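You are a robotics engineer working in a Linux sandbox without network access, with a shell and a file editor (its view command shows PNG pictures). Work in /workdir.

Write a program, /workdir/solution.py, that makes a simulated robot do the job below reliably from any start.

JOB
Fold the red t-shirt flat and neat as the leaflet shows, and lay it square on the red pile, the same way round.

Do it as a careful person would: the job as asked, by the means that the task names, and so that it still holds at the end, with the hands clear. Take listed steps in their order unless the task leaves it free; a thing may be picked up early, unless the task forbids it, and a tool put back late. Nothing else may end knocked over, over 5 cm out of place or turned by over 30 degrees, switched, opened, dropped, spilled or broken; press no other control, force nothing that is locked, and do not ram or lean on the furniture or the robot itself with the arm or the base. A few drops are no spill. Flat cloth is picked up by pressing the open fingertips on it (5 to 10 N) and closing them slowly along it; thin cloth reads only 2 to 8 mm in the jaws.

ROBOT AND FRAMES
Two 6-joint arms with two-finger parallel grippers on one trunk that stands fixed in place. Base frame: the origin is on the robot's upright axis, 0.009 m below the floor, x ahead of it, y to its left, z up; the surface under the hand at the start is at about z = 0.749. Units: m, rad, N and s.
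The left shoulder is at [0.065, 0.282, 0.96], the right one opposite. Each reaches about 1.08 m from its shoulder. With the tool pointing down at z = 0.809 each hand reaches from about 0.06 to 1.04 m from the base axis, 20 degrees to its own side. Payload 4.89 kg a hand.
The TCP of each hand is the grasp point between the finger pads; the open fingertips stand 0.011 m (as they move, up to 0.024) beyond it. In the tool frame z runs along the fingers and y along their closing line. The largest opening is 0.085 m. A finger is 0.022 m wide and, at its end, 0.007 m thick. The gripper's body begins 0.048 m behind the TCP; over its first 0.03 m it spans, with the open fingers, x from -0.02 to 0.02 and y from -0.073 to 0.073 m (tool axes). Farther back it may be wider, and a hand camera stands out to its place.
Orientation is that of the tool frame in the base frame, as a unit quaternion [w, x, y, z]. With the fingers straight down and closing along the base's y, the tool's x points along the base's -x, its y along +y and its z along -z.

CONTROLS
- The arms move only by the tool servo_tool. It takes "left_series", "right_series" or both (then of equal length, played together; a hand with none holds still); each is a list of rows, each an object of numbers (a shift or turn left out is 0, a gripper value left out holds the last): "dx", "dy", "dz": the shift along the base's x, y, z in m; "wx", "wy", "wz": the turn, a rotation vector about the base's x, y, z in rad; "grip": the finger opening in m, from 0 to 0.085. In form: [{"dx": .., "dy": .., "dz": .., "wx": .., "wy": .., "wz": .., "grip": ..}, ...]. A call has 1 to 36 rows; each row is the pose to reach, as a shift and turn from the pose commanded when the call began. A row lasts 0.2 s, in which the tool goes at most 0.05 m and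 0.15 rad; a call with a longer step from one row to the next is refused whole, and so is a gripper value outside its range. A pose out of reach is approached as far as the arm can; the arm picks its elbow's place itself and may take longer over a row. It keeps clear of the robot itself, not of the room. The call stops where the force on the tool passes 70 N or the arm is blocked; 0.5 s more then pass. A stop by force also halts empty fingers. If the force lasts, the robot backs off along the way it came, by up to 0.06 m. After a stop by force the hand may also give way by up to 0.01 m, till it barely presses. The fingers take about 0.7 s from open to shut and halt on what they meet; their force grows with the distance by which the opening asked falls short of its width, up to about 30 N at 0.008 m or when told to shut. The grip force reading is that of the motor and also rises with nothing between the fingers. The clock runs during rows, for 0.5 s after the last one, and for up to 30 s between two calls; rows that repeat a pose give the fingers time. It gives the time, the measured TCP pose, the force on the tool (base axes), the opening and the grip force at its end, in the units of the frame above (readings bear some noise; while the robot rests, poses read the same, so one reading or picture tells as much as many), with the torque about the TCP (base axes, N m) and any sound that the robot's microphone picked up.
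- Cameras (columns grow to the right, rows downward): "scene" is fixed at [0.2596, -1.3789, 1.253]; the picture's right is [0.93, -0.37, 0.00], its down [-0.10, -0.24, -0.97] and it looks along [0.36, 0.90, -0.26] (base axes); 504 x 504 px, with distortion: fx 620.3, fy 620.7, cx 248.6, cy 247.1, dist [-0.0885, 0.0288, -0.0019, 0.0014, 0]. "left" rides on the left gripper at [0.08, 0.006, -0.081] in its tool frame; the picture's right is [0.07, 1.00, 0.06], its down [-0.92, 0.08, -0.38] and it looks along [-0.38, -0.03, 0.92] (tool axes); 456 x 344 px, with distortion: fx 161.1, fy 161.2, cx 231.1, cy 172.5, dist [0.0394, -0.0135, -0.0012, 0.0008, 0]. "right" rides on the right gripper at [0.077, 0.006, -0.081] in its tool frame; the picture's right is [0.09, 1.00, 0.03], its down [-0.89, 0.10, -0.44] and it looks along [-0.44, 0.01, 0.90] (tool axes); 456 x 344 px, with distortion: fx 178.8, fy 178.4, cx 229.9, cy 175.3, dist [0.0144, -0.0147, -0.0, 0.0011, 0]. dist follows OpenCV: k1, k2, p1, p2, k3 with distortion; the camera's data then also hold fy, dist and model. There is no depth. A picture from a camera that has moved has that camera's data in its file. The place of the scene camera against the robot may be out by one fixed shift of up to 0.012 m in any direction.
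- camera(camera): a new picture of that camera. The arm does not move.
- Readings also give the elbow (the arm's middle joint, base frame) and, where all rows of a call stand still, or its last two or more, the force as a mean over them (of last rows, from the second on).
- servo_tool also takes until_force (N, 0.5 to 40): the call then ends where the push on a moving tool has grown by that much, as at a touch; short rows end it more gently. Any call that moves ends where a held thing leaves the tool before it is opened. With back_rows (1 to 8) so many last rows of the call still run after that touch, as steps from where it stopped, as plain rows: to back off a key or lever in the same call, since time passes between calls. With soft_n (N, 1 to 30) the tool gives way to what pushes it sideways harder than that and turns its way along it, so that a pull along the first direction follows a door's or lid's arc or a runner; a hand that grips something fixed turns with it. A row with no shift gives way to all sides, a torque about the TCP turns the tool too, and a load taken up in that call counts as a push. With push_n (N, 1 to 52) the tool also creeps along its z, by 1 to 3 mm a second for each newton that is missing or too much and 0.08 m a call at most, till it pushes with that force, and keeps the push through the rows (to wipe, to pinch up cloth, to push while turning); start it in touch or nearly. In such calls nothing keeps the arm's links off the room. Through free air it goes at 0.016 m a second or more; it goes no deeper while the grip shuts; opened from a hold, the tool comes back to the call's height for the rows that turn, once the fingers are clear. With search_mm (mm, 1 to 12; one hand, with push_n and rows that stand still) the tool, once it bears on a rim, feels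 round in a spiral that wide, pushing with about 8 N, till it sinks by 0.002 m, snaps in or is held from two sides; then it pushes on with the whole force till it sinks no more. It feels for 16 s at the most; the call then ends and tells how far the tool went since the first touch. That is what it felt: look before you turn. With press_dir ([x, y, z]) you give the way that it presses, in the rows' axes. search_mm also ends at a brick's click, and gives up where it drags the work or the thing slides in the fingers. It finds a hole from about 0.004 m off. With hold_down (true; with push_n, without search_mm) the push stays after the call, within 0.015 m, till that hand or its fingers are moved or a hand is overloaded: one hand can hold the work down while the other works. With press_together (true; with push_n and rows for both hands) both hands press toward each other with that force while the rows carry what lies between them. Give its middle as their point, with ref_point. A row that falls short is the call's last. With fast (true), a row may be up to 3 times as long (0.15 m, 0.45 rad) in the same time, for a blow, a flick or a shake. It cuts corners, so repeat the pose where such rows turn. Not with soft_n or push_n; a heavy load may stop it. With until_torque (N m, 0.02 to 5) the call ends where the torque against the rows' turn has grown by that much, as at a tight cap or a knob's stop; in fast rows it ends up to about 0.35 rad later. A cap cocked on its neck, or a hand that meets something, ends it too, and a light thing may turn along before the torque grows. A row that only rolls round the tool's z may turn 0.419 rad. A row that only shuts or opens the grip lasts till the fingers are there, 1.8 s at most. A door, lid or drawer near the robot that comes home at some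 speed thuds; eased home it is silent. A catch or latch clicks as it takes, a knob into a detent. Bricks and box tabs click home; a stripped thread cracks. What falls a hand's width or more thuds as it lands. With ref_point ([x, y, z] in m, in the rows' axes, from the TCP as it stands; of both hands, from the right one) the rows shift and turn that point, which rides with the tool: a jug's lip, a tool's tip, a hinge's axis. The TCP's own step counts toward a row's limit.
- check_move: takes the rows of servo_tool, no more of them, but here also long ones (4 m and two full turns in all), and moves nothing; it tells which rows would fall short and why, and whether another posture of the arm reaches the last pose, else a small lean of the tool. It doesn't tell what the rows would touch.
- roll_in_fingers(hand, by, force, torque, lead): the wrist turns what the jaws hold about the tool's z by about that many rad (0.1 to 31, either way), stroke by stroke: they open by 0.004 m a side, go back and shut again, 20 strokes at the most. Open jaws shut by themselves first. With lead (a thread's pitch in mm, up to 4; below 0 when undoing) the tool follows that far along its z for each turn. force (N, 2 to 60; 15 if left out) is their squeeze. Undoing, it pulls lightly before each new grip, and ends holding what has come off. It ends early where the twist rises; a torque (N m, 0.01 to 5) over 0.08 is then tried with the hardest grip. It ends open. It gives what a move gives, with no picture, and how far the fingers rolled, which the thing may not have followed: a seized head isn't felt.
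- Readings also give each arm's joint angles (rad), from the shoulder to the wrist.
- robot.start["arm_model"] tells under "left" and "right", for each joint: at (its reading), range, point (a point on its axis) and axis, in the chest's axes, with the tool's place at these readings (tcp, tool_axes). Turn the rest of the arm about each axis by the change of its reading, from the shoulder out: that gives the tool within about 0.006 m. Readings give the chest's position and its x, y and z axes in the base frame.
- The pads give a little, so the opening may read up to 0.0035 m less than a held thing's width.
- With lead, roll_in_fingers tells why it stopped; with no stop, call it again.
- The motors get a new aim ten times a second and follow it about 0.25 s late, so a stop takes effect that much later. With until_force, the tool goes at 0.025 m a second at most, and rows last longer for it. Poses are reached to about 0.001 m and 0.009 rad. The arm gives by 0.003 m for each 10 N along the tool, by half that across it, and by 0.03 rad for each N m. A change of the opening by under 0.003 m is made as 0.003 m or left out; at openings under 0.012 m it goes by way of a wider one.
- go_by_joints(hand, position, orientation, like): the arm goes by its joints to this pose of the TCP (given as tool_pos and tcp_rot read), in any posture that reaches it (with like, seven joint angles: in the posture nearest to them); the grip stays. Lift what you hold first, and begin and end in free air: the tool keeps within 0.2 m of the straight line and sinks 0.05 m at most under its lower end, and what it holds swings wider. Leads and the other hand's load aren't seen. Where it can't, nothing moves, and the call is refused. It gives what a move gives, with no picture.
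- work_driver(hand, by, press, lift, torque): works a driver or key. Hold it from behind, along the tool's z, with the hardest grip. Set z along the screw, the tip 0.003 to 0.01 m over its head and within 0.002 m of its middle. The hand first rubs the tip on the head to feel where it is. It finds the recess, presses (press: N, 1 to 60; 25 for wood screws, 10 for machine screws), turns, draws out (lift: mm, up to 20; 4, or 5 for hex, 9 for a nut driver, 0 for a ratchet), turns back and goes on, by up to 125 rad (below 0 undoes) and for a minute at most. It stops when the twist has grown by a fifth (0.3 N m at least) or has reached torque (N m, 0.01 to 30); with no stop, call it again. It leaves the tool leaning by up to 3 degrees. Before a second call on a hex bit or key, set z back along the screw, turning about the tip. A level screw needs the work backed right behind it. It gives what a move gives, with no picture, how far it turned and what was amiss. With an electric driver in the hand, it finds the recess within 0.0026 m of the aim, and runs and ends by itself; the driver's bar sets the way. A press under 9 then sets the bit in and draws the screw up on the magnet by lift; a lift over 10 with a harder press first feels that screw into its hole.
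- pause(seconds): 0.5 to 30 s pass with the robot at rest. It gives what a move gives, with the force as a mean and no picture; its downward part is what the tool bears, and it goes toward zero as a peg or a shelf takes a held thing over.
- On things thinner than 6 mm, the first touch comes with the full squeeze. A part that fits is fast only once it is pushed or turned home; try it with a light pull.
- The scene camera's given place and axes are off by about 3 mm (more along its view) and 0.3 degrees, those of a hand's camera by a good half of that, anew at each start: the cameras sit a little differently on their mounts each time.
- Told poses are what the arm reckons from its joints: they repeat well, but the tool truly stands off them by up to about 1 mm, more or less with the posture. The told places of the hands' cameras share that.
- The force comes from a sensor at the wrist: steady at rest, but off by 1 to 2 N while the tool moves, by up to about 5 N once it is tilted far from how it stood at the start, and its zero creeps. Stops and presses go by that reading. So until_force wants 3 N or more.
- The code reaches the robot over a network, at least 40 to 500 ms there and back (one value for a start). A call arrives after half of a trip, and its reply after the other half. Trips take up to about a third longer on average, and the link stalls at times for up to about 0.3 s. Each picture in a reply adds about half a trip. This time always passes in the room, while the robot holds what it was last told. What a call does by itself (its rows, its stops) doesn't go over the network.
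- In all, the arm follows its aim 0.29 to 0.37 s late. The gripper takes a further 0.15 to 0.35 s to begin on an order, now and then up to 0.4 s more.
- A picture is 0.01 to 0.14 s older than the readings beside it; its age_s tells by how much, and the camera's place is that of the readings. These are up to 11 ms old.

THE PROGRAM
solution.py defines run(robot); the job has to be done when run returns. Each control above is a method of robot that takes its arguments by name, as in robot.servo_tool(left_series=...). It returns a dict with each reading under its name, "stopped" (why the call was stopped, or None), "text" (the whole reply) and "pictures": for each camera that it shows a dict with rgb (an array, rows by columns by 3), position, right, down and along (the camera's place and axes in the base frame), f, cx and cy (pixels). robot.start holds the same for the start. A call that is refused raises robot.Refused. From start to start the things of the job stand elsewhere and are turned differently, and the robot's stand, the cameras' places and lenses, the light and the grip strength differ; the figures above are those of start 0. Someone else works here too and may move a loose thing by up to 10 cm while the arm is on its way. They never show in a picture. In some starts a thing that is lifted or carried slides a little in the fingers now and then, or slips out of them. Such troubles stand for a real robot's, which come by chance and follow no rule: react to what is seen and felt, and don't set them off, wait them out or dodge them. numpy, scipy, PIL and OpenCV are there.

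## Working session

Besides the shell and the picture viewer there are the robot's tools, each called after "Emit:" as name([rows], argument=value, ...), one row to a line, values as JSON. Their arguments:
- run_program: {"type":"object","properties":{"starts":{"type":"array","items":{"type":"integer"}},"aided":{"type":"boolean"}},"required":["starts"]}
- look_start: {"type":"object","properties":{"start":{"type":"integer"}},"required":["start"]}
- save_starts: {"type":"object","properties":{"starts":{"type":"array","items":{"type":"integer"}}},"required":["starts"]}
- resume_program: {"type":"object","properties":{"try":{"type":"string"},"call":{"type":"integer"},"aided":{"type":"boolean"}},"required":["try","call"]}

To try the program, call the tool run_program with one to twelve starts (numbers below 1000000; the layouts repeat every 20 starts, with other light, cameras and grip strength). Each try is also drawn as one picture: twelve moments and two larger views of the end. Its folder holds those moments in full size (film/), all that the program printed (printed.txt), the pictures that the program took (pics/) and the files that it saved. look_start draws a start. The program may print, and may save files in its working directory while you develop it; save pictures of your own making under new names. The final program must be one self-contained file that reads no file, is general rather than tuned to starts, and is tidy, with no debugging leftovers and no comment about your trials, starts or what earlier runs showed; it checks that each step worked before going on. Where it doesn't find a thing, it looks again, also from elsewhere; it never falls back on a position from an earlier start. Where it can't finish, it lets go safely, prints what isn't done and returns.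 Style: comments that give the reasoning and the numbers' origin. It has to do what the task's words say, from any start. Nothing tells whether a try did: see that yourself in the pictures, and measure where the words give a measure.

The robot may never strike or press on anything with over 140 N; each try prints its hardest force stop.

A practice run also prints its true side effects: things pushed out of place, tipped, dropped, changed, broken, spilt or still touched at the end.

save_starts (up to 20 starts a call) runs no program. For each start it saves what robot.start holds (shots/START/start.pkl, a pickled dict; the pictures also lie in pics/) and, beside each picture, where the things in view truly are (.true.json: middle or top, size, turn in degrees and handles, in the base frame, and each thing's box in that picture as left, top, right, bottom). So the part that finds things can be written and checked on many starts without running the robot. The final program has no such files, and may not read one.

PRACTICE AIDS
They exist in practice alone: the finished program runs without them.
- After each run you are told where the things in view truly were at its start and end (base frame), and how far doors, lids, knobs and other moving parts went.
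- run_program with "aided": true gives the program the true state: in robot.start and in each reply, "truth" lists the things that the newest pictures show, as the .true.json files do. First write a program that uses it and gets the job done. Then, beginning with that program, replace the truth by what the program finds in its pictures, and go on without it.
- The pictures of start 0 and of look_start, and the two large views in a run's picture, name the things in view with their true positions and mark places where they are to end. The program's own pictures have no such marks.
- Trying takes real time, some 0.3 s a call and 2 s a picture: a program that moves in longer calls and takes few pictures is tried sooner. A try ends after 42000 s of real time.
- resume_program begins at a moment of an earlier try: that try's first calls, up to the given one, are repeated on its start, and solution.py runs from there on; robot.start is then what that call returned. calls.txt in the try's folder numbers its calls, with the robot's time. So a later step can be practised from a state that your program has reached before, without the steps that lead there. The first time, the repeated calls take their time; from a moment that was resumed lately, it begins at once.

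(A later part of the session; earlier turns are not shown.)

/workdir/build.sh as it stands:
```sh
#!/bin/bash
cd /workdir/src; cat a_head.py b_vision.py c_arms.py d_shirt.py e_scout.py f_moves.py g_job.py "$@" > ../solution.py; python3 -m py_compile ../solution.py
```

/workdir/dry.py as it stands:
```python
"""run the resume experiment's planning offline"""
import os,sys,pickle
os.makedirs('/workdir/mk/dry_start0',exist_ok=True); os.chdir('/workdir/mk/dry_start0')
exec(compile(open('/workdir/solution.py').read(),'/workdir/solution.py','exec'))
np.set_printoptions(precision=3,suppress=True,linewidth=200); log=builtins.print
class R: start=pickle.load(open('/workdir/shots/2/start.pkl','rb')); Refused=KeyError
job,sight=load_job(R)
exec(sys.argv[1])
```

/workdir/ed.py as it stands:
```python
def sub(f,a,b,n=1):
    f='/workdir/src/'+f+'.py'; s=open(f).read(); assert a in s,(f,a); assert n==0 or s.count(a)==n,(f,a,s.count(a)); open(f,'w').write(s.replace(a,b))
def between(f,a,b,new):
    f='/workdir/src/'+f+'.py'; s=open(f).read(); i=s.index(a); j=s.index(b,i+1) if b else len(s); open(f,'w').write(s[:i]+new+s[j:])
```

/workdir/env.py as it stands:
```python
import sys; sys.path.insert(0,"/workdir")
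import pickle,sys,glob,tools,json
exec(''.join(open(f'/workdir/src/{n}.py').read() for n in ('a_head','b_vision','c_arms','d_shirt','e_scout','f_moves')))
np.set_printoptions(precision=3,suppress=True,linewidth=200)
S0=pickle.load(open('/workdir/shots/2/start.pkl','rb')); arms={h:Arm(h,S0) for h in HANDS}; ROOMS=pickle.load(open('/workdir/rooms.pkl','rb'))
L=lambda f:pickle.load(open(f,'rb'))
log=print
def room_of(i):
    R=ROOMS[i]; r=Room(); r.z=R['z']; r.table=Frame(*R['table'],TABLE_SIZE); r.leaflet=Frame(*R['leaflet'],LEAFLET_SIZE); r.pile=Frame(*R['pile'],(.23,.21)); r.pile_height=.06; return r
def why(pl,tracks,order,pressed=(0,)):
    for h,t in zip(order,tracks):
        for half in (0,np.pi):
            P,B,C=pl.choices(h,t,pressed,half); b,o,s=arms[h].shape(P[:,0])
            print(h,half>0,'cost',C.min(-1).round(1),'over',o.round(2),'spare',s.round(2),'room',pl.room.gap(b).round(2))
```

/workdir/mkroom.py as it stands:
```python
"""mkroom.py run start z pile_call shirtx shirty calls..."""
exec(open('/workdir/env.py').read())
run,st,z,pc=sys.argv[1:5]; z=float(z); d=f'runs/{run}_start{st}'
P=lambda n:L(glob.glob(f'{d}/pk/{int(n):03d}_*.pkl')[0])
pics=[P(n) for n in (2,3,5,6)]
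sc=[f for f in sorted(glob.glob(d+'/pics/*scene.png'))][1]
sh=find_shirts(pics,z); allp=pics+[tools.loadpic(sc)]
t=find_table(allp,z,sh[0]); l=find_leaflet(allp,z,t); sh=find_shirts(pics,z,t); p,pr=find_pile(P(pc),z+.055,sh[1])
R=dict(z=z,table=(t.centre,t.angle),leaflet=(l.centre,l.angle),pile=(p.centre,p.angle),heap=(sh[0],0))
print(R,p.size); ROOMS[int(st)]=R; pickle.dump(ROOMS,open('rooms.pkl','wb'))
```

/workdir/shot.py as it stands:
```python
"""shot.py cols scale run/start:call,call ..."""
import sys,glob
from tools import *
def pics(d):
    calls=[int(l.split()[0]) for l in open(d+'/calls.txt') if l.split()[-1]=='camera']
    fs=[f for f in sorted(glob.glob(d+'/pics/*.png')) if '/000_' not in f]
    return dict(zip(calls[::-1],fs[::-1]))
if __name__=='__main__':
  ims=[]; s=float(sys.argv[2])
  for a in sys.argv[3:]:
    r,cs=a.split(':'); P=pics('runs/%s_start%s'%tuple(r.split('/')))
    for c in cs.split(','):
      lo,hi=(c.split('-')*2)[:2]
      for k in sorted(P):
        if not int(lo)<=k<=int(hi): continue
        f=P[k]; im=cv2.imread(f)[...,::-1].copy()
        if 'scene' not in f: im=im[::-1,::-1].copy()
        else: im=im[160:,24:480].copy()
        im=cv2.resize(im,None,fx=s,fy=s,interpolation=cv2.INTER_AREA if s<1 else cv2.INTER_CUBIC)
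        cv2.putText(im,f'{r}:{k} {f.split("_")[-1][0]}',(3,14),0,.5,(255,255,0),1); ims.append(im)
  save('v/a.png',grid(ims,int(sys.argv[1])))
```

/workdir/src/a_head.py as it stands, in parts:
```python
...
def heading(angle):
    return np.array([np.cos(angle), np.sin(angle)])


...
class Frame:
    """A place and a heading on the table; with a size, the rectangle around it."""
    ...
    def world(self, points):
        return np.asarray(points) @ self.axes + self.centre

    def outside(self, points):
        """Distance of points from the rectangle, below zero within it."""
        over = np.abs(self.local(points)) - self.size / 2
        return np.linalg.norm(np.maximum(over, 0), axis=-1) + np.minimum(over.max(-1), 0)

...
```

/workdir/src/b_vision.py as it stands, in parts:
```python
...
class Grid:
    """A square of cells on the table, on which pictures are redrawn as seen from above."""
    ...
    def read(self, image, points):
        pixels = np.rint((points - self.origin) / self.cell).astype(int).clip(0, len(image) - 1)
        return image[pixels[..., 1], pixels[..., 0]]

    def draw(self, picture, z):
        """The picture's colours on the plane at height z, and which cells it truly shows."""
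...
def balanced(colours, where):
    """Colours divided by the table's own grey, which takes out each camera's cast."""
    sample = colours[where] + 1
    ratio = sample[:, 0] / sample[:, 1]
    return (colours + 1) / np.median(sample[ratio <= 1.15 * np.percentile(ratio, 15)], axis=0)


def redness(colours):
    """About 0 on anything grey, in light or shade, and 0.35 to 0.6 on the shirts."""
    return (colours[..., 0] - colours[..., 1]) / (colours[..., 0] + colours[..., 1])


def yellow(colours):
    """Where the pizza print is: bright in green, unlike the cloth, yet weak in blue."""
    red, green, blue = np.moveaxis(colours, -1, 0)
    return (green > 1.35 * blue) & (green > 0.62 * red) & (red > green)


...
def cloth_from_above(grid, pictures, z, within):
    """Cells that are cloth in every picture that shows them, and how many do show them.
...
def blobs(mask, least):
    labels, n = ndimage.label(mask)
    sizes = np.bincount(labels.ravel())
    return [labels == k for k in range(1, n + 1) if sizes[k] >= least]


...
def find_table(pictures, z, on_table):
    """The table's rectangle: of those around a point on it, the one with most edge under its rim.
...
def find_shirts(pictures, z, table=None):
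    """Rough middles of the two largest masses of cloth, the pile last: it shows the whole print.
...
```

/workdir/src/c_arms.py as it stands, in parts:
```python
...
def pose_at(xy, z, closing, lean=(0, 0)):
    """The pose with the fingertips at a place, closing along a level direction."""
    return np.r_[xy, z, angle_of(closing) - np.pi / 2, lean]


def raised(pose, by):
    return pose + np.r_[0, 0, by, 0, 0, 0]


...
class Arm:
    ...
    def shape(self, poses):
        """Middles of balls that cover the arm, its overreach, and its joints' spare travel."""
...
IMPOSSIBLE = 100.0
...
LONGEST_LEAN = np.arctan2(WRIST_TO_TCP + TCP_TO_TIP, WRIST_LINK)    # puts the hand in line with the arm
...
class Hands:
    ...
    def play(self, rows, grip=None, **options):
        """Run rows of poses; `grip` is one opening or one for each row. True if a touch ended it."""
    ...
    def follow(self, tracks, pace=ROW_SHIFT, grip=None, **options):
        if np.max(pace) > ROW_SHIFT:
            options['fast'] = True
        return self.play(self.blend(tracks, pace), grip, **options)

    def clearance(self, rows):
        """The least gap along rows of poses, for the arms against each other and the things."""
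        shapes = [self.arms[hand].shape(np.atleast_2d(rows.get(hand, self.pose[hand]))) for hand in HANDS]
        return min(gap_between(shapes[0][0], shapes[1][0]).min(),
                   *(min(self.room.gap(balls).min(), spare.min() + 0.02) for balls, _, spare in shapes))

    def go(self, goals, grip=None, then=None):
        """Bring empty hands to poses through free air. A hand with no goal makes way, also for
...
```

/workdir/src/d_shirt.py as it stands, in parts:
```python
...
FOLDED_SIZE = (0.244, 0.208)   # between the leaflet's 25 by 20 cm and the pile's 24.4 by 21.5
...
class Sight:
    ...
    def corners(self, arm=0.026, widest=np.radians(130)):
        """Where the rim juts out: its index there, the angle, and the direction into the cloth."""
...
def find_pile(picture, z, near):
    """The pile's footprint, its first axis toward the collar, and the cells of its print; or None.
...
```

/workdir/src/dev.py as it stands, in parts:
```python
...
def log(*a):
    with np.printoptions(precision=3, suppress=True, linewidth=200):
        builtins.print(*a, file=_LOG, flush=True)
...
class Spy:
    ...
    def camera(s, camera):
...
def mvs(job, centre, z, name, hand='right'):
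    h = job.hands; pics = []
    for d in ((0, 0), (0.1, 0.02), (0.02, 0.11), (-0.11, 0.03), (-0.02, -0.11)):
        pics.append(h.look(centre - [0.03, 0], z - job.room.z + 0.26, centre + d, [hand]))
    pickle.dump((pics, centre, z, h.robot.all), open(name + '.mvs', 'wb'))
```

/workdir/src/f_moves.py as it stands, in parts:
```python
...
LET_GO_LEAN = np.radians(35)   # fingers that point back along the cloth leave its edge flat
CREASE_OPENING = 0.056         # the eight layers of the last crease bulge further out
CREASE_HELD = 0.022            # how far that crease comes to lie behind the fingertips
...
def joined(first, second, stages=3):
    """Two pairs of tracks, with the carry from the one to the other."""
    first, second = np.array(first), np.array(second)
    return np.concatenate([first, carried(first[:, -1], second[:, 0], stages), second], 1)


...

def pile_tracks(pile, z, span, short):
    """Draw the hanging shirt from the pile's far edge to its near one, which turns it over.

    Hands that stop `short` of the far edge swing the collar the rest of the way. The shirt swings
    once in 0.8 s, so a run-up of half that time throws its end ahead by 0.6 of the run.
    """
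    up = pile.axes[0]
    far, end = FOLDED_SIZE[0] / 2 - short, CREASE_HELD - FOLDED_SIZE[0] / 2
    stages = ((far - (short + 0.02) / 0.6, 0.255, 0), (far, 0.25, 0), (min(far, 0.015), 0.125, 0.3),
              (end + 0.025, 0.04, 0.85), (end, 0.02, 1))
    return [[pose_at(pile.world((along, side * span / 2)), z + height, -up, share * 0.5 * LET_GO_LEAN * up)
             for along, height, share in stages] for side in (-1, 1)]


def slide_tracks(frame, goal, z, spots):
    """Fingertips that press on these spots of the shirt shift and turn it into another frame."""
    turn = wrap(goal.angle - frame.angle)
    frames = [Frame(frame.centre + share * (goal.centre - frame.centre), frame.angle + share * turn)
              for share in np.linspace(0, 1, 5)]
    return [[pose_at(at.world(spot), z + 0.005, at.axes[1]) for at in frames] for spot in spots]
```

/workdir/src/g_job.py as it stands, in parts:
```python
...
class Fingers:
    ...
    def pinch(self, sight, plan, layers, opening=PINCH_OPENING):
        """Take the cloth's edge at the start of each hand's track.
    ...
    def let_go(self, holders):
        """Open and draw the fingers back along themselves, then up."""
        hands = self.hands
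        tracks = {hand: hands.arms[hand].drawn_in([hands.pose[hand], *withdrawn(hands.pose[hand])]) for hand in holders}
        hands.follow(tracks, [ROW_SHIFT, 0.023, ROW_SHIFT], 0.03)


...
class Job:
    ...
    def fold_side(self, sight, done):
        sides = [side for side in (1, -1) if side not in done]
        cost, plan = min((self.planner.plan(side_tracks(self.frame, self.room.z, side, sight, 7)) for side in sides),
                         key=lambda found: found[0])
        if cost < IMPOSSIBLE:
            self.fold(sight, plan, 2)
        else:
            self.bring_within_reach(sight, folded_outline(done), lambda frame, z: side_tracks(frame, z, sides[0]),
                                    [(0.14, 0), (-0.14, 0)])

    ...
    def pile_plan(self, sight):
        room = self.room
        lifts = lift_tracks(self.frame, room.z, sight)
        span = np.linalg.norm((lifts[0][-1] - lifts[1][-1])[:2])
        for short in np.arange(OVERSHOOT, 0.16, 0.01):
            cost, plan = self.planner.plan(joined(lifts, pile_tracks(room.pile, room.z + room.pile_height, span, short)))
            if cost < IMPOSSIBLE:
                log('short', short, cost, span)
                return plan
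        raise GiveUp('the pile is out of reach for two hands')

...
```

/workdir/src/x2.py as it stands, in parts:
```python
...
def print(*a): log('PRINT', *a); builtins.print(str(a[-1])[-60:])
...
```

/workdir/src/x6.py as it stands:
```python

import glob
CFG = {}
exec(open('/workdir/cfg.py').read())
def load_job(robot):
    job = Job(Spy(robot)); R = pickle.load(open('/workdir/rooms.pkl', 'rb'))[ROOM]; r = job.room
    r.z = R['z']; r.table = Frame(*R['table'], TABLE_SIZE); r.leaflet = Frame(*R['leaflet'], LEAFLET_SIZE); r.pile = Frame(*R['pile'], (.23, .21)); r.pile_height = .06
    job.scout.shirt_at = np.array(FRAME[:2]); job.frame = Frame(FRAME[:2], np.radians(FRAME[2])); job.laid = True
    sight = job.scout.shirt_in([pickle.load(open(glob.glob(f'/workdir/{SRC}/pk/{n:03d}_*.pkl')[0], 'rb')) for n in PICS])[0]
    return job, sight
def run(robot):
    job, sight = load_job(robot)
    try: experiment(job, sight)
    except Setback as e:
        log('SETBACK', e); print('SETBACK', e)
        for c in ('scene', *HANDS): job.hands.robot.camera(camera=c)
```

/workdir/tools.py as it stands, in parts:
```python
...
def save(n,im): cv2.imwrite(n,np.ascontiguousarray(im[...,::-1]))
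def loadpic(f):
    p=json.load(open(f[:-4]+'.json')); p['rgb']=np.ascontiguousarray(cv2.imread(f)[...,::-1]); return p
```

```bash
cd /workdir; cut -c1-190 runs/022_start122/log.txt | grep '^#' | grep -v ' press '; python3 mvs.py runs/022_start122/end.mvs:.4995,-.547,-9; cp v/a.png v/b.png; python3 shot.py 2 0.93 022/122:128-136; python3 -c "
from tools import *
a=cv2.imread('v/a.png')[:640]; b=cv2.imread('v/b.png'); cv2.imwrite('v/a.png',np.hstack([b,a]))"
```

```text
#4 [123 t=303.1 +2.8] pinch l:[0.524 0.222 0.769] F[2.0 -1.4 7.9] w0.0069 g19.5 r:[0.53 0.066 0.767] F[2.0 0.5 8.2] w0.0069 g26.4 
#5 [306 t=310.7 +7.6] experiment l:[0.325 -0.427 1.075] F[2.2 -0.8 1.4] w0.0057 g30.9 r:[0.304 -0.597 1.082] F[0.3 1.8 0.0] w0.0063 g25.3 
#6   truth [[0.292, -0.464, 0.84], [0.298, -0.589, 0.85], [0.306, -0.503, 0.905], [0.312, -0.549, 0.925]] [0.323, -0.517, 0.823] 1.08 0.09
#7 [364 t=313.3 +2.6] experiment l:[0.498 -0.456 0.938] F[1.8 -0.3 1.8] w0.0051 g30.6 r:[0.479 -0.625 0.945] F[0.4 1.4 0.4] w0.0063 g25.2 
#8   truth [[0.555, -0.499, 0.799], [0.529, -0.634, 0.799], [0.497, -0.537, 0.802], [0.498, -0.56, 0.81]] [0.607, -0.562, 0.799] 0.944 0.19
#9 [416 t=315.6 +2.3] experiment l:[0.409 -0.444 0.839] F[3.8 -1.4 5.5] w0.0057 g30.4 r:[0.383 -0.618 0.839] F[0.8 1.1 1.8] w0.0063 g25.4 
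#10   truth [[0.551, -0.497, 0.799], [0.528, -0.634, 0.8], [0.497, -0.537, 0.802], [0.496, -0.56, 0.811]] [0.602, -0.562, 0.799] 0.848 0.27
#11 [481 t=318.8 +3.2] let_go l:[0.401 -0.424 0.956] F[1.0 0.2 0.8] w0.0303 g0.0 r:[0.375 -0.635 0.959] F[-0.5 -0.5 0.0] w0.0303 g0.1 
#13   truth [[0.551, -0.497, 0.799], [0.528, -0.634, 0.8], [0.497, -0.537, 0.802], [0.497, -0.56, 0.81]] [0.602, -0.562, 0.799] 0.849 0.27
runs/022_start122/end.mvs height pct 5/50/90/99 [ 3. 28. 49. 54.] 53 [[-116, -104], [85, -99], [73, 102], [-133, 81]]
```

View /workdir/v/a.png

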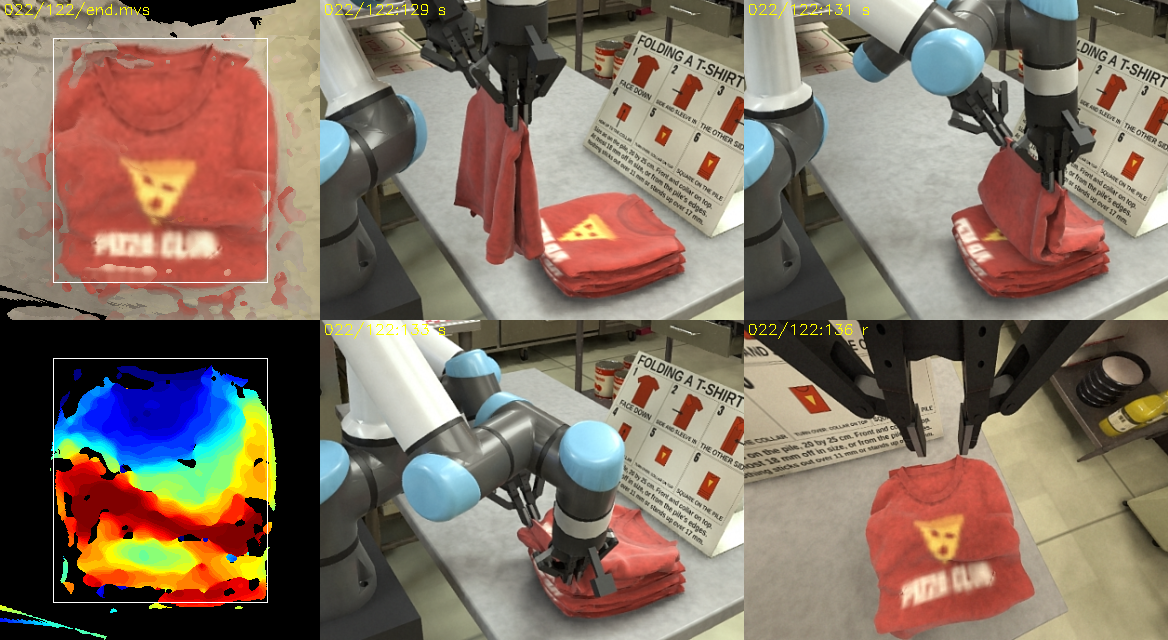

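```bash
cd /workdir && python3 - <<'EOF'
from ed import *
between('f_moves','def pile_tracks','def slide_tracks','''def pile_tracks(pile, z, span, skew):
    """Draw the hanging shirt from the pile's far edge to its near one, which turns it over.

    With a skew it is drawn aslant, from one far corner on: it then hangs tilted, and the hands
    stay to that side of the pile, which spares an arm that reaches across up to 9 cm.
    """
    ahead = heading(pile.angle + skew)
    ends = pile.world([(CREASE_HELD - FOLDED_SIZE[0] / 2, side * span / 2) for side in (-1, 1)])
    tracks = []
    for end in ends:
        hang = (Frame(pile.centre, pile.angle, FOLDED_SIZE).corners() @ ahead).max() - end @ ahead
        stages = ((hang - 0.11, hang + 0.03, 0), (hang + 0.01, hang + 0.018, 0), (hang / 2 + 0.005, hang / 2 + 0.014, 0.3),
                  (0.025, 0.04, 0.85), (0, 0.02, 1))
        tracks.append([pose_at(end + along * ahead, z + height, -heading(pile.angle + (1 - share) * skew),
                               share * 0.5 * LET_GO_LEAN * ahead) for along, height, share in stages])
    return tracks


''')
between('g_job','        for short in np.arange(OVERSHOOT','            if cost < IMPOSSIBLE:\n                log(','''        for skew in -np.sign(room.pile.centre[1]) * np.radians(np.arange(OVERSHOOT, 31, 2)):
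            cost, plan = self.planner.plan(joined(lifts, pile_tracks(room.pile, room.z + room.pile_height, span, skew)))
''')
sub('g_job',"log('short', short","log('skew', np.degrees(skew)")
EOF
cat > cfg.py <<'EOF'
ROOM=122; SRC='runs/013_start122'; PICS=(119,121,123); FRAME=(0.55,0.143,181.6)
OVERSHOOT=20
def experiment(job, sight):
    hands=job.hands; cam=lambda *c:[hands.robot.camera(camera=x) for x in c]; room=job.room
    plan = job.pile_plan(sight)
    log(hands.clearance({h:p[5:] for h,p in plan.items()}), *[t[5:] for t in plan.values()])
    if 'DRY' in globals(): return
    job.scout.still_there=lambda *a:True
    job.fingers.pinch(sight, plan, 4, CREASE_OPENING)
    hands.follow({hand: track[1:7] for hand, track in plan.items()})
    cam('scene')
    hands.follow({hand: track[7:] for hand, track in plan.items()}, [0.035]*3+[0.02])
    cam('scene')
    job.fingers.let_go(plan)
    mvs(job, room.pile.centre, room.z+.06, 'end')
    cam('scene')
EOF
./build.sh dev.py x6.py; python3 dry.py "DRY=1; experiment(job,sight)"
cat > t1.py <<'EOF'
exec(open('/workdir/env.py').read())
T=L('truths.pkl'); out=[]
for k,t in T.items():
    ps=[q for n in t if n.startswith('folded') for q in t[n]]
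    if not ps: continue
    q=max(ps,key=lambda q:q['centre'][2]); pile=Frame(q['centre'][:2],np.radians(q['yaw']+90)); a=arms['left']
    for sk in range(0,41,2):
        tr=np.array(pile_tracks(pile,.8,.15,np.radians(sk))[1]); o=tr[:,:2]-a.base[:2]; tr[:,4:]=LONGEST_LEAN*o/np.linalg.norm(o,axis=1,keepdims=True); ov=a.shape(tr)[1]
        if ov.max()<-.002: break
    out.append((sk,k,int(q['yaw']+90),round(float(ov[-1]),2)))
print(len(out),sorted(out)[::-1][:16]); print(sorted(set(o[2] for o in out)))
EOF
python3 t1.py
```

```text
skew 20.0 2.2911447980126494 0.1570031846810759
0.05090048733716855 [[ 0.5   -0.42   1.081  1.716  0.     0.   ]
 [ 0.545 -0.581  1.097  1.755  0.     0.   ]
 [ 0.663 -0.559  1.085  1.755  0.     0.   ]
 [ 0.525 -0.584  0.945  1.65   0.09   0.017]
 [ 0.411 -0.605  0.836  1.458  0.191  0.247]
 [ 0.387 -0.61   0.816  1.406  0.131  0.179]] [[ 0.478 -0.272  1.041 -1.426 -0.065 -0.199]
 [ 0.518 -0.436  1.043 -1.387  0.257 -0.481]
 [ 0.636 -0.414  1.031 -1.387  0.216 -0.664]
 [ 0.524 -0.434  0.918 -1.492  0.225 -0.398]
 [ 0.437 -0.451  0.836 -1.684  0.12  -0.367]
 [ 0.412 -0.455  0.816 -1.736  0.085 -0.608]]
82 [(40, 38, -6, -0.01), (40, 19, 14, 0.05), (22, 27, -23, -0.12), (22, 7, -23, -0.12), (20, 240, -19, -0.14), (20, 223, 12, -0.03), (20, 200, -19, -0.14), (20, 0, -19, -0.14), (16, 207, -23, -0.15), (6, 249, -18, -0.16), (6, 229, -18, -0.16), (6, 209, -18, -0.16), (6, 9, -18, -0.16), (4, 11, 11, -0.08), (2, 1019, 14, -0.05), (2, 259, 14, -0.05)]
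[-51, -32, -31, -23, -21, -19, -18, -13, -10, -9, -6, -3, 9, 11, 12, 14, 16, 18, 30]
```

Emit:
resume_program(try="runs/013_start122", call=123, aided=true)

```text
start 122: the program ran to its end; ended at 334 s after 20 calls; force stops 0; side effects: none; picture: runs/023_start122/film.png
truly, at the start (base frame, m): red t-shirt middle [0.557, 0.053, 0.765], its own corners (two of the hem, then the upper outer ends) [[0.477, 0.062, 0.736], [0.55, 0.023, 0.739], [0.557, -0.034, 0.736], [0.489, 0.133, 0.736]], the middle of its top edge [0.658, 0.042, 0.744], 18% lying open; shirt leaflet middle [0.795, -0.409, 0.868], turned -91.0 degrees
truly, at the end (base frame, m): red t-shirt middle [0.487, -0.533, 0.813], its own corners (two of the hem, then the upper outer ends) [[0.583, -0.476, 0.809], [0.553, -0.588, 0.816], [0.528, -0.513, 0.809], [0.553, -0.513, 0.805]], the middle of its top edge [0.62, -0.552, 0.799], 30% lying open; folded red t-shirt middle [0.499, -0.547, 0.787], turned -99.0 degrees; folded red t-shirt middle [0.501, -0.56, 0.766], turned -98.0 degrees; folded red t-shirt middle [0.507, -0.556, 0.745], turned -100.0 degrees; shirt leaflet middle [0.795, -0.409, 0.868], turned -91.0 degrees
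```

```bash
cd /workdir; cut -c1-190 runs/023_start122/log.txt | grep '^#' | grep -v ' press '; python3 mvs.py runs/023_start122/end.mvs:.4995,-.547,-9; cp v/a.png v/b.png; python3 shot.py 1 0.93 023/122:128-133; python3 -c "
from tools import *
a=cv2.imread('v/a.png')[:640]; b=cv2.imread('v/b.png'); cv2.imwrite('v/a.png',np.hstack([b,a]))"
```

```text
#4 [83 t=302.0 +2.8] pinch l:[0.524 0.222 0.769] F[2.5 -0.4 7.6] w0.0069 g17.5 r:[0.529 0.066 0.767] F[1.5 0.7 9.5] w0.0072 g25.6 
#5 [184 t=308.6 +6.6] experiment l:[0.51 -0.424 1.06] F[1.4 -0.7 1.7] w0.0051 g31.1 r:[0.544 -0.581 1.117] F[-0.4 0.7 -0.9] w0.0063 g23.6 
#6   truth [[0.502, -0.505, 0.827], [0.548, -0.584, 0.884], [0.507, -0.521, 0.928], [0.533, -0.544, 0.91]] [0.577, -0.56, 0.847] 1.111 0.1
#7 [260 t=313.3 +4.7] experiment l:[0.412 -0.441 0.838] F[3.8 0.2 5.1] w0.0057 g30.7 r:[0.383 -0.614 0.84] F[0.7 1.7 1.1] w0.0063 g23.2 
#8   truth [[0.582, -0.476, 0.81], [0.551, -0.588, 0.817], [0.526, -0.513, 0.811], [0.553, -0.513, 0.806]] [0.619, -0.552, 0.798] 0.843 0.27
#9 [314 t=316.7 +3.4] let_go l:[0.407 -0.416 0.952] F[2.3 0.2 1.1] w0.0303 g0.0 r:[0.378 -0.623 0.964] F[-0.5 0.0 0.1] w0.0303 g0.1 
#11   truth [[0.583, -0.476, 0.809], [0.553, -0.588, 0.816], [0.528, -0.513, 0.809], [0.553, -0.513, 0.805]] [0.62, -0.552, 0.799] 0.842 0.3
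runs/023_start122/end.mvs height pct 5/50/90/99 [ 7. 30. 39. 45.] 46 [[-119, -103], [116, -68], [80, 132], [-116, 93]]
```

View /workdir/v/a.png

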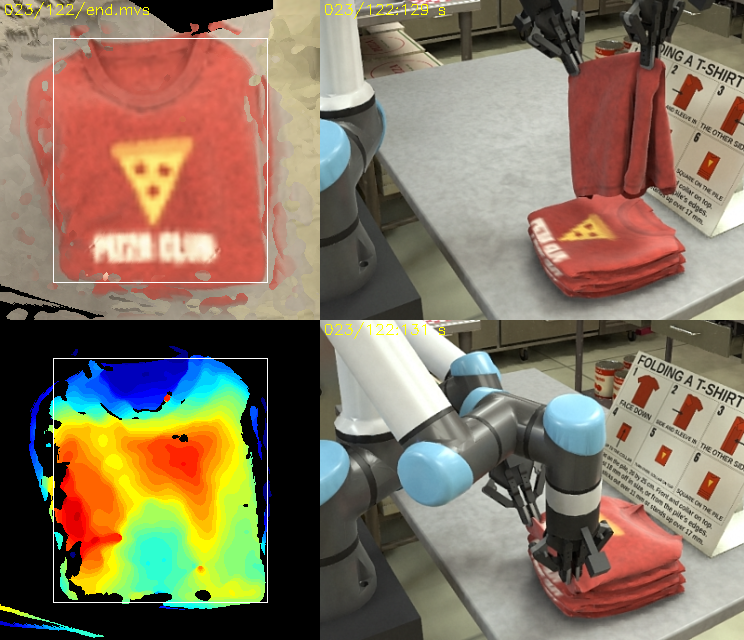

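```bash
cd /workdir && cat > cfg.py <<'EOF'
ROOM=122; SRC='runs/013_start122'; PICS=(119,121,123); FRAME=(0.55,0.143,181.6)
def nudge(job, spot, shift, force):
    hands=job.hands; z=job.room.z+job.room.pile_height; pile=job.room.pile
    pose=pose_at(pile.world(spot), z+0.06, pile.axes[1])
    hands.go({'right':raised(pose,0.02)},0.085)
    hands.follow({'right':[raised(pose,-0.062)]},0.02)
    hands.play({'right':np.array([hands.pose['right']]*6)},push_n=force,press_dir=[0,0,-1])
    hands.follow({'right':[hands.pose['right']+np.r_[np.array(shift)@pile.axes,0,0,0,0]]},0.01,push_n=force,press_dir=[0,0,-1])
    hands.follow({'right':[raised(hands.pose['right'],0.06)]}); hands.robot.camera(camera='scene')
def experiment(job, sight):
    hands=job.hands; cam=lambda *c:[hands.robot.camera(camera=x) for x in c]; room=job.room
    pile=room.pile; room.pile=Frame(pile.world((-.05,.02)),pile.angle,pile.size)
    plan = job.pile_plan(sight); room.pile=pile
    log(hands.clearance({h:p[5:] for h,p in plan.items()}), *[t[5:] for t in plan.values()])
    if 'DRY' in globals(): return
    job.scout.still_there=lambda *a:True
    job.fingers.pinch(sight, plan, 4, CREASE_OPENING)
    hands.follow({hand: track[1:7] for hand, track in plan.items()})
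    hands.follow({hand: track[7:] for hand, track in plan.items()}, [0.035]*3+[0.02])
    job.fingers.let_go(plan)
    mvs(job, room.pile.centre, room.z+.06, 'end')
    cam('scene')
    nudge(job,(-0.03,0.02),(0.05,-.02),5)
    mvs(job, room.pile.centre, room.z+.06, 'pat')
    cam('scene')
EOF
./build.sh dev.py x6.py; python3 dry.py "DRY=1; experiment(job,sight)"
```

```text
skew 0.0 2.8943700192073925 0.1570031846810759
0.03700318468107672 [[ 0.43  -0.435  1.045  1.454  0.     0.   ]
 [ 0.451 -0.601  1.048  1.406  0.     0.   ]
 [ 0.569 -0.62   1.036  1.406  0.     0.   ]
 [ 0.455 -0.601  0.921  1.406  0.09  -0.015]
 [ 0.365 -0.586  0.836  1.406 -0.097  0.214]
 [ 0.341 -0.582  0.816  1.406 -0.052  0.206]] [[ 0.448 -0.28   1.045 -1.688  0.     0.   ]
 [ 0.477 -0.446  1.048 -1.736  0.135 -0.415]
 [ 0.595 -0.465  1.036 -1.736  0.376 -0.622]
 [ 0.481 -0.446  0.921 -1.736  0.225 -0.43 ]
 [ 0.391 -0.431  0.836 -1.736 -0.097 -0.299]
 [ 0.366 -0.427  0.816 -1.736 -0.052 -0.307]]
```

Emit:
resume_program(try="runs/013_start122", call=123, aided=true)

```text
start 122: the program ran to its end; ended at 358 s after 35 calls; force stops 0; side effects: none; picture: runs/024_start122/film.png
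truly, at the start (base frame, m): red t-shirt middle [0.557, 0.053, 0.765], its own corners (two of the hem, then the upper outer ends) [[0.477, 0.062, 0.736], [0.55, 0.023, 0.739], [0.557, -0.034, 0.736], [0.489, 0.133, 0.736]], the middle of its top edge [0.658, 0.042, 0.744], 18% lying open; shirt leaflet middle [0.795, -0.409, 0.868], turned -91.0 degrees
truly, at the end (base frame, m): red t-shirt middle [0.451, -0.532, 0.801], its own corners (two of the hem, then the upper outer ends) [[0.554, -0.488, 0.799], [0.526, -0.62, 0.8], [0.496, -0.525, 0.802], [0.489, -0.559, 0.807]], the middle of its top edge [0.575, -0.546, 0.799], 27% lying open; folded red t-shirt middle [0.512, -0.556, 0.787], turned -98.0 degrees; folded red t-shirt middle [0.514, -0.567, 0.766], turned -96.0 degrees; folded red t-shirt middle [0.52, -0.564, 0.745], turned -99.0 degrees; shirt leaflet middle [0.795, -0.409, 0.868], turned -91.0 degrees
```

```bash
cd /workdir; cut -c1-190 runs/024_start122/log.txt | grep '^#' | grep -v ' press '; python3 mvs.py runs/024_start122/end.mvs:.4995,-.547,-9 runs/024_start122/pat.mvs; cp v/a.png v/b.png; python3 -c "
from tools import *
import glob
a=np.vstack([cv2.imread(f)[184:,100:] for f in sorted(glob.glob('runs/024_start122/pics/*scene.png'))[-3::2]]); b=cv2.imread('v/b.png'); cv2.imwrite('v/a.png',np.hstack([b,a]))"
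```

```text
#4 [94 t=303.1 +2.8] pinch l:[0.524 0.222 0.769] F[2.0 -1.4 7.9] w0.0069 g19.5 r:[0.53 0.066 0.767] F[2.0 0.5 8.2] w0.0069 g26.4 
#5 [181 t=309.1 +6.0] experiment l:[0.471 -0.436 1.066] F[1.3 -0.9 0.9] w0.006 g17.0 r:[0.45 -0.601 1.068] F[-0.8 1.5 1.0] w0.0063 g25.3 
#6 [263 t=313.9 +4.8] experiment l:[0.368 -0.42 0.839] F[1.2 -0.2 0.6] w0.0051 g30.6 r:[0.342 -0.587 0.839] F[0.6 0.6 1.4] w0.0063 g25.2 
#7 [305 t=316.3 +2.4] let_go l:[0.37 -0.406 0.961] F[1.2 0.4 0.6] w0.0303 g0.0 r:[0.344 -0.596 0.964] F[-0.4 -0.6 0.8] w0.0303 g0.1 
#9   truth [[0.541, -0.48, 0.799], [0.507, -0.61, 0.8], [0.482, -0.512, 0.802], [0.468, -0.547, 0.81]] [0.558, -0.532, 0.799] 0.832 0.27
#20 [338 t=339.7 +1.8] nudge r:[0.472 -0.525 0.818] F[-1.0 1.0 2.4] w0.0849 g0.2 
#21 [364 t=341.7 +2.0] nudge r:[0.472 -0.525 0.817] F[-1.0 0.5 4.0] w0.0852 g0.6 
#22 [398 t=343.7 +2.0] nudge r:[0.518 -0.552 0.815] F[-2.2 1.4 3.8] w0.0852 g1.0 
#23 [414 t=345.0 +1.3] nudge r:[0.518 -0.553 0.874] F[0.0 0.3 0.2] w0.0849 g0.1 
#24   truth [[0.554, -0.488, 0.799], [0.526, -0.62, 0.8], [0.496, -0.525, 0.802], [0.489, -0.559, 0.807]] [0.575, -0.546, 0.799] 0.832 0.27
runs/024_start122/end.mvs height pct 5/50/90/99 [-12.  21.  31.  36.] 36 [[-158, -83], [28, -95], [32, 131], [-150, 120]]
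runs/024_start122/pat.mvs height pct 5/50/90/99 [-9. 21. 28. 36.] 36 [[-137, -96], [70, -85], [51, 120], [-142, 108]]
```

View /workdir/v/a.png

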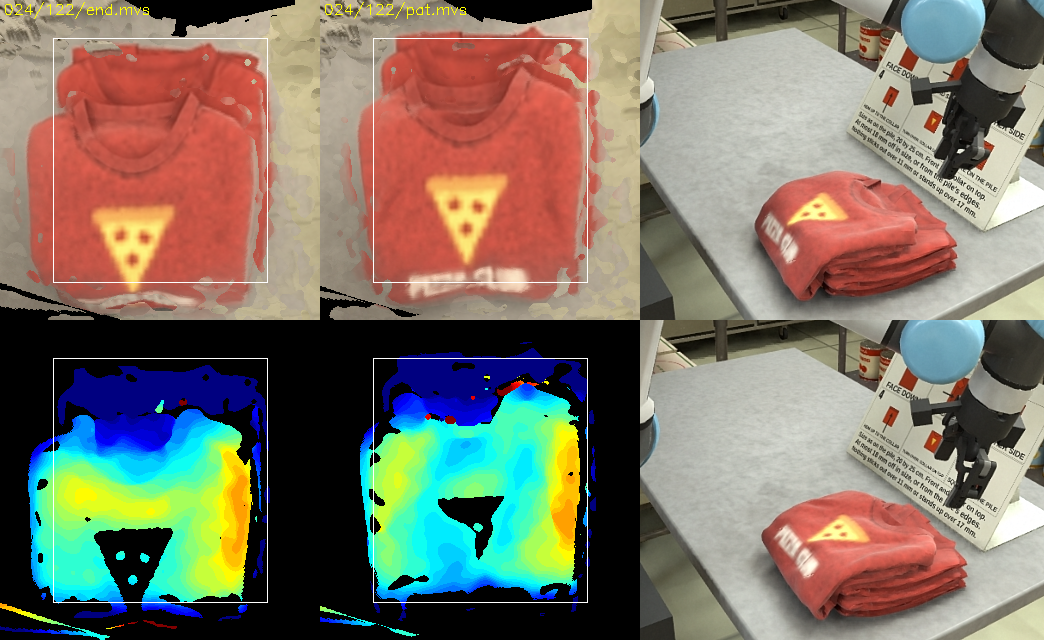

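```bash
cd /workdir && cat sights.py; python3 sights.py 7 0.36 0.0033 'runs/013_start24/pk/1[3-9]*.sight' 'runs/013_start24/pk/2*.sight' 'runs/013_start28/pk/*.sight' 'runs/013_start3*/pk/0[2-5]*.sight' | head -30 | cut -c1-150
```

```text
"""sights.py cols half res 'glob of .sight' : top views (x up, y left)"""
import sys,glob,pickle,os,tools,numpy as np,cv2
n,half,res=int(sys.argv[1]),float(sys.argv[2]),float(sys.argv[3]); ims=[]
for g in sys.argv[4:]:
  for f in sorted(glob.glob(g)):
    z,rim,pr,t=pickle.load(open(f,'rb'))[:4]; k=int(os.path.basename(f)[:3]); c=(rim.max(0)+rim.min(0))/2
    ps=[pickle.load(open(q,'rb')) for q in sorted(glob.glob(os.path.dirname(f)+'/*.pkl')) if k-3<=int(os.path.basename(q)[:3])<=k]
    A=dict(x0=c[0]-half,x1=c[0]+half,y0=c[1]-half,y1=c[1]+half,res=res)
    def hid(p): return 1-tools.ortho(p,z+.005,rgb=1-p['hidden'],**A)
    ps.sort(key=lambda p:hid(p).mean()); im=tools.ortho(ps[0],z+.005,**A)
    if len(ps)>1: h=hid(ps[0])>0; im[h]=tools.ortho(ps[1],z+.005,**A)[h]
    px=lambda q:np.stack([(A['y1']-np.array(q)[...,1])/res,(A['x1']-np.array(q)[...,0])/res],-1).round().astype(int)
    for q in px(rim[::4]): cv2.circle(im,tuple(q),0,(0,255,0))
    if t:
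        for j,q in enumerate(t['own_corners']+[t['neck']]): cv2.circle(im,tuple(px(q)),2,(0,0,255),-1); cv2.putText(im,'0123n'[j],tuple(px(q)+3),0,.4,(255,255,255))
    cv2.putText(im,f.split('start')[-1].replace('pk/','')[:-6]+(f" top {1000*(t['top_z']-z):.0f}" if t else ''),(3,14),0,.5,(255,255,0),1); ims.append(im)
tools.save('v/a.png',tools.grid(ims,n))
```

View /workdir/v/a.png

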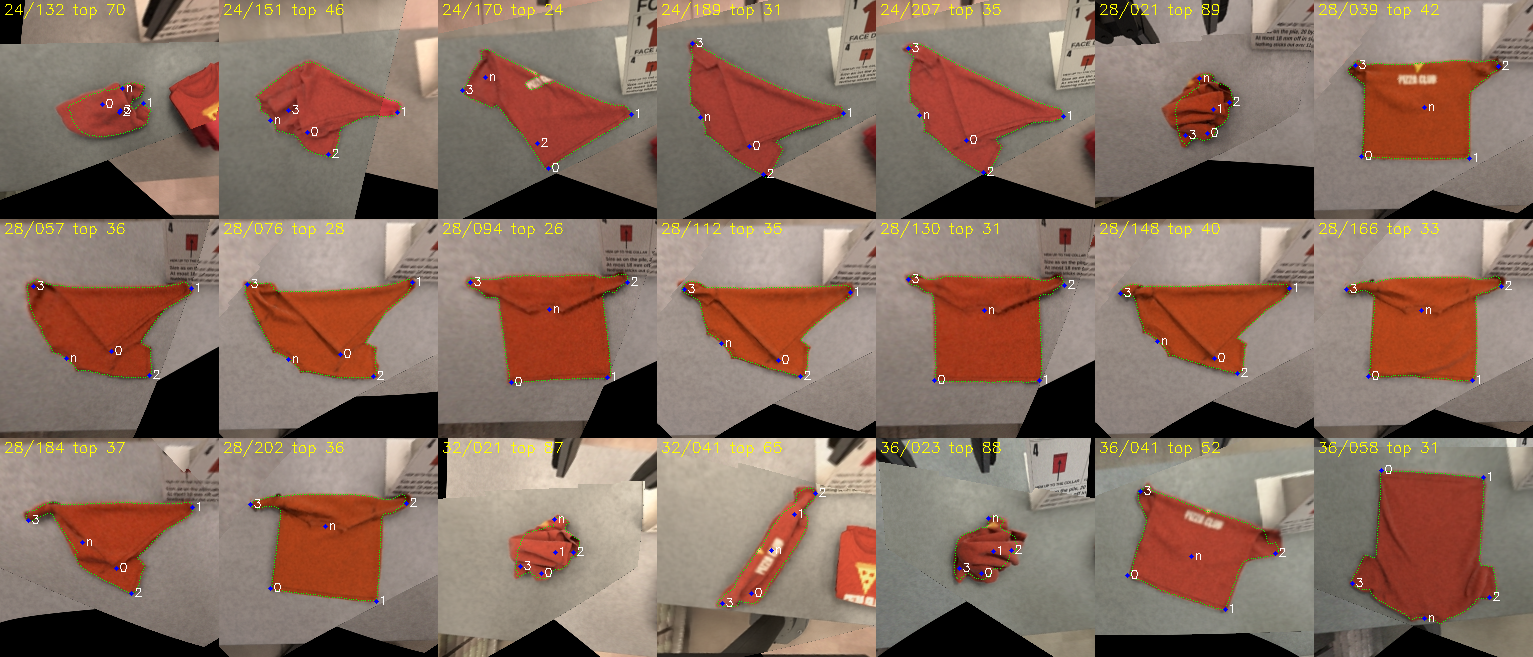

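```bash
cd /workdir && ls runs/013_start32/pk | head -9 | tr '\n' ' '; grep -v truth runs/013_start32/log.txt | head -24 | cut -c1-170 | grep -v ' press \|still'; cat > t1.py <<'EOF'
exec(open('/workdir/env.py').read())
d='runs/013_start32'; z=.7376
P=lambda n:L(glob.glob(f'{d}/pk/{int(n):03d}_*.pkl')[0])
pics=[P(n) for n in (2,3,5,6)]
sc=[f for f in sorted(glob.glob(d+'/pics/*scene.png'))][1]
sh=find_shirts(pics,z); allp=pics+[tools.loadpic(sc)]; t=find_table(allp,z,sh[0]); print(sh,find_shirts(pics,z,t))
grid = Grid((0.75, 0), 0.9, 0.004); within=t.outside(grid.xy)<.02
common, count, printed = cloth_from_above(grid, pics, z + 0.02, within)
print([(grid.xy[b].mean(0),round(b.sum()*16e-6,3),printed[b].mean().round(3)) for b in blobs(ndimage.binary_opening(common, iterations=4), 0.014 / grid.cell ** 2)])
EOF
python3 t1.py; cat mkroom.py | tail -5
```

```text
002_left.pkl 003_right.pkl 005_left.pkl 006_right.pkl 015_right.pkl 017_right.pkl 019_left.pkl 021.sight 021_right.pkl #9 [23 t=19.5 +5.1] feel l:[0.402 -0.252 0.759] F[-0.3 -0.3 1.5] w0.0445 g0.2 row 23 (left hand): the force on the tool changed by as much as 
#10 [25 t=20.8 +1.3] feel l:[0.402 -0.252 0.859] F[-0.3 0.2 -0.9] w0.0445 g0.0 
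#12 [37 t=32.0 +4.5] feel r:[0.47 -0.563 0.822] F[0.1 -0.2 0.4] w0.044 g0.0 row 20 (right hand): the force on the tool changed by as much as
#13 [39 t=33.3 +1.3] feel r:[0.47 -0.563 0.917] F[0.0 0.4 0.2] w0.044 g0.1 
sight 21 [ 0.635 -0.062] 0.0279
>> shake_out cpu=7
#27 [389 t=65.4 +3.4] pinch l:[0.558 0.028 0.766] F[0.7 -0.7 6.7] w0.0039 g27.4 r:[0.661 -0.161 0.765] F[-0.2 1.6 6.2] w0.0031 g26.8 
#28 [458 t=68.3 +2.9] shake_out l:[0.3 -0.207 1.262] F[0.4 -0.6 -1.0] w0.0039 g27.2 r:[0.568 -0.403 1.262] F[0.3 0.6 -0.9] w0.0028 g26.6 
#29 [559 t=71.3 +3.0] shake_out l:[0.254 -0.175 1.263] F[2.2 -1.2 -0.7] w0.0039 g27.3 r:[0.612 -0.435 1.263] F[-1.8 1.6 -0.8] w0.0028 g27.2 
PRINT Trying again: a hand fell short by 0.061 m
>> put_down cpu=12
#32 [687 t=74.7 +3.4] put_down l:[0.325 -0.102 0.841] F[0.0 -1.9 0.4] w0.0039 g27.4 r:[0.682 -0.362 0.841] F[-1.6 1.1 0.5] w0.0028 g26.5 
#35 [724 t=77.1 +2.4] let_go l:[0.325 -0.103 0.966] F[-0.6 -0.1 -0.9] w0.03 g0.0 r:[0.682 -0.362 0.967] F[0.8 -0.4 -0.1] w0.03 g0.1 
sight 41 [ 0.5   -0.235] 0.0395
>> shake_out cpu=13
#47 [1064 t=111.7 +7.8] pinch l:[0.336 -0.065 0.765] F[0.6 -0.5 6.9] w0.0028 g12.2 r:[0.694 -0.327 0.766] F[-0.9 -1.3 6.8] w0.0031 g34.4 
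[array([ 0.636, -0.065]), array([ 0.479, -0.56 ])] [array([ 0.636, -0.065]), array([ 0.47 , -0.563])]
[(array([ 0.47 , -0.563]), np.float64(0.044), np.float64(0.056)), (array([ 0.636, -0.065]), np.float64(0.027), np.float64(0.005))]
sc=[f for f in sorted(glob.glob(d+'/pics/*scene.png'))][1]
sh=find_shirts(pics,z); allp=pics+[tools.loadpic(sc)]
t=find_table(allp,z,sh[0]); l=find_leaflet(allp,z,t); sh=find_shirts(pics,z,t); p,pr=find_pile(P(pc),z+.055,sh[1])
R=dict(z=z,table=(t.centre,t.angle),leaflet=(l.centre,l.angle),pile=(p.centre,p.angle),heap=(sh[0],0))
print(R,p.size); ROOMS[int(st)]=R; pickle.dump(ROOMS,open('rooms.pkl','wb'))
```

```bash
cd /workdir && cat > t1.py <<'EOF'
exec(open('/workdir/env.py').read())
d='runs/013_start32'; z=.7376
p=L(d+'/pk/015_right.pkl')
for dz in (.05,.055,.058,.06): print(dz,find_pile(p,z+dz,(.47,-.563)) is not None)
grid = Grid((.47,-.563), 0.34, 0.002); c,s=grid.draw(p,z+.055); b=balanced(c,s)
red = ndimage.binary_opening((redness(b) > 0.2) & s, iterations=2)
tools.save('v/a.png',tools.grid([p['rgb'],(np.clip(b*128,0,255)*s[...,None]).astype('u1'),(np.dstack([red,yellow(b),s])*255).astype('u1')],3))
EOF
python3 t1.py
```

```text
0.05 True
0.055 False
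0.058 True
0.06 True
```

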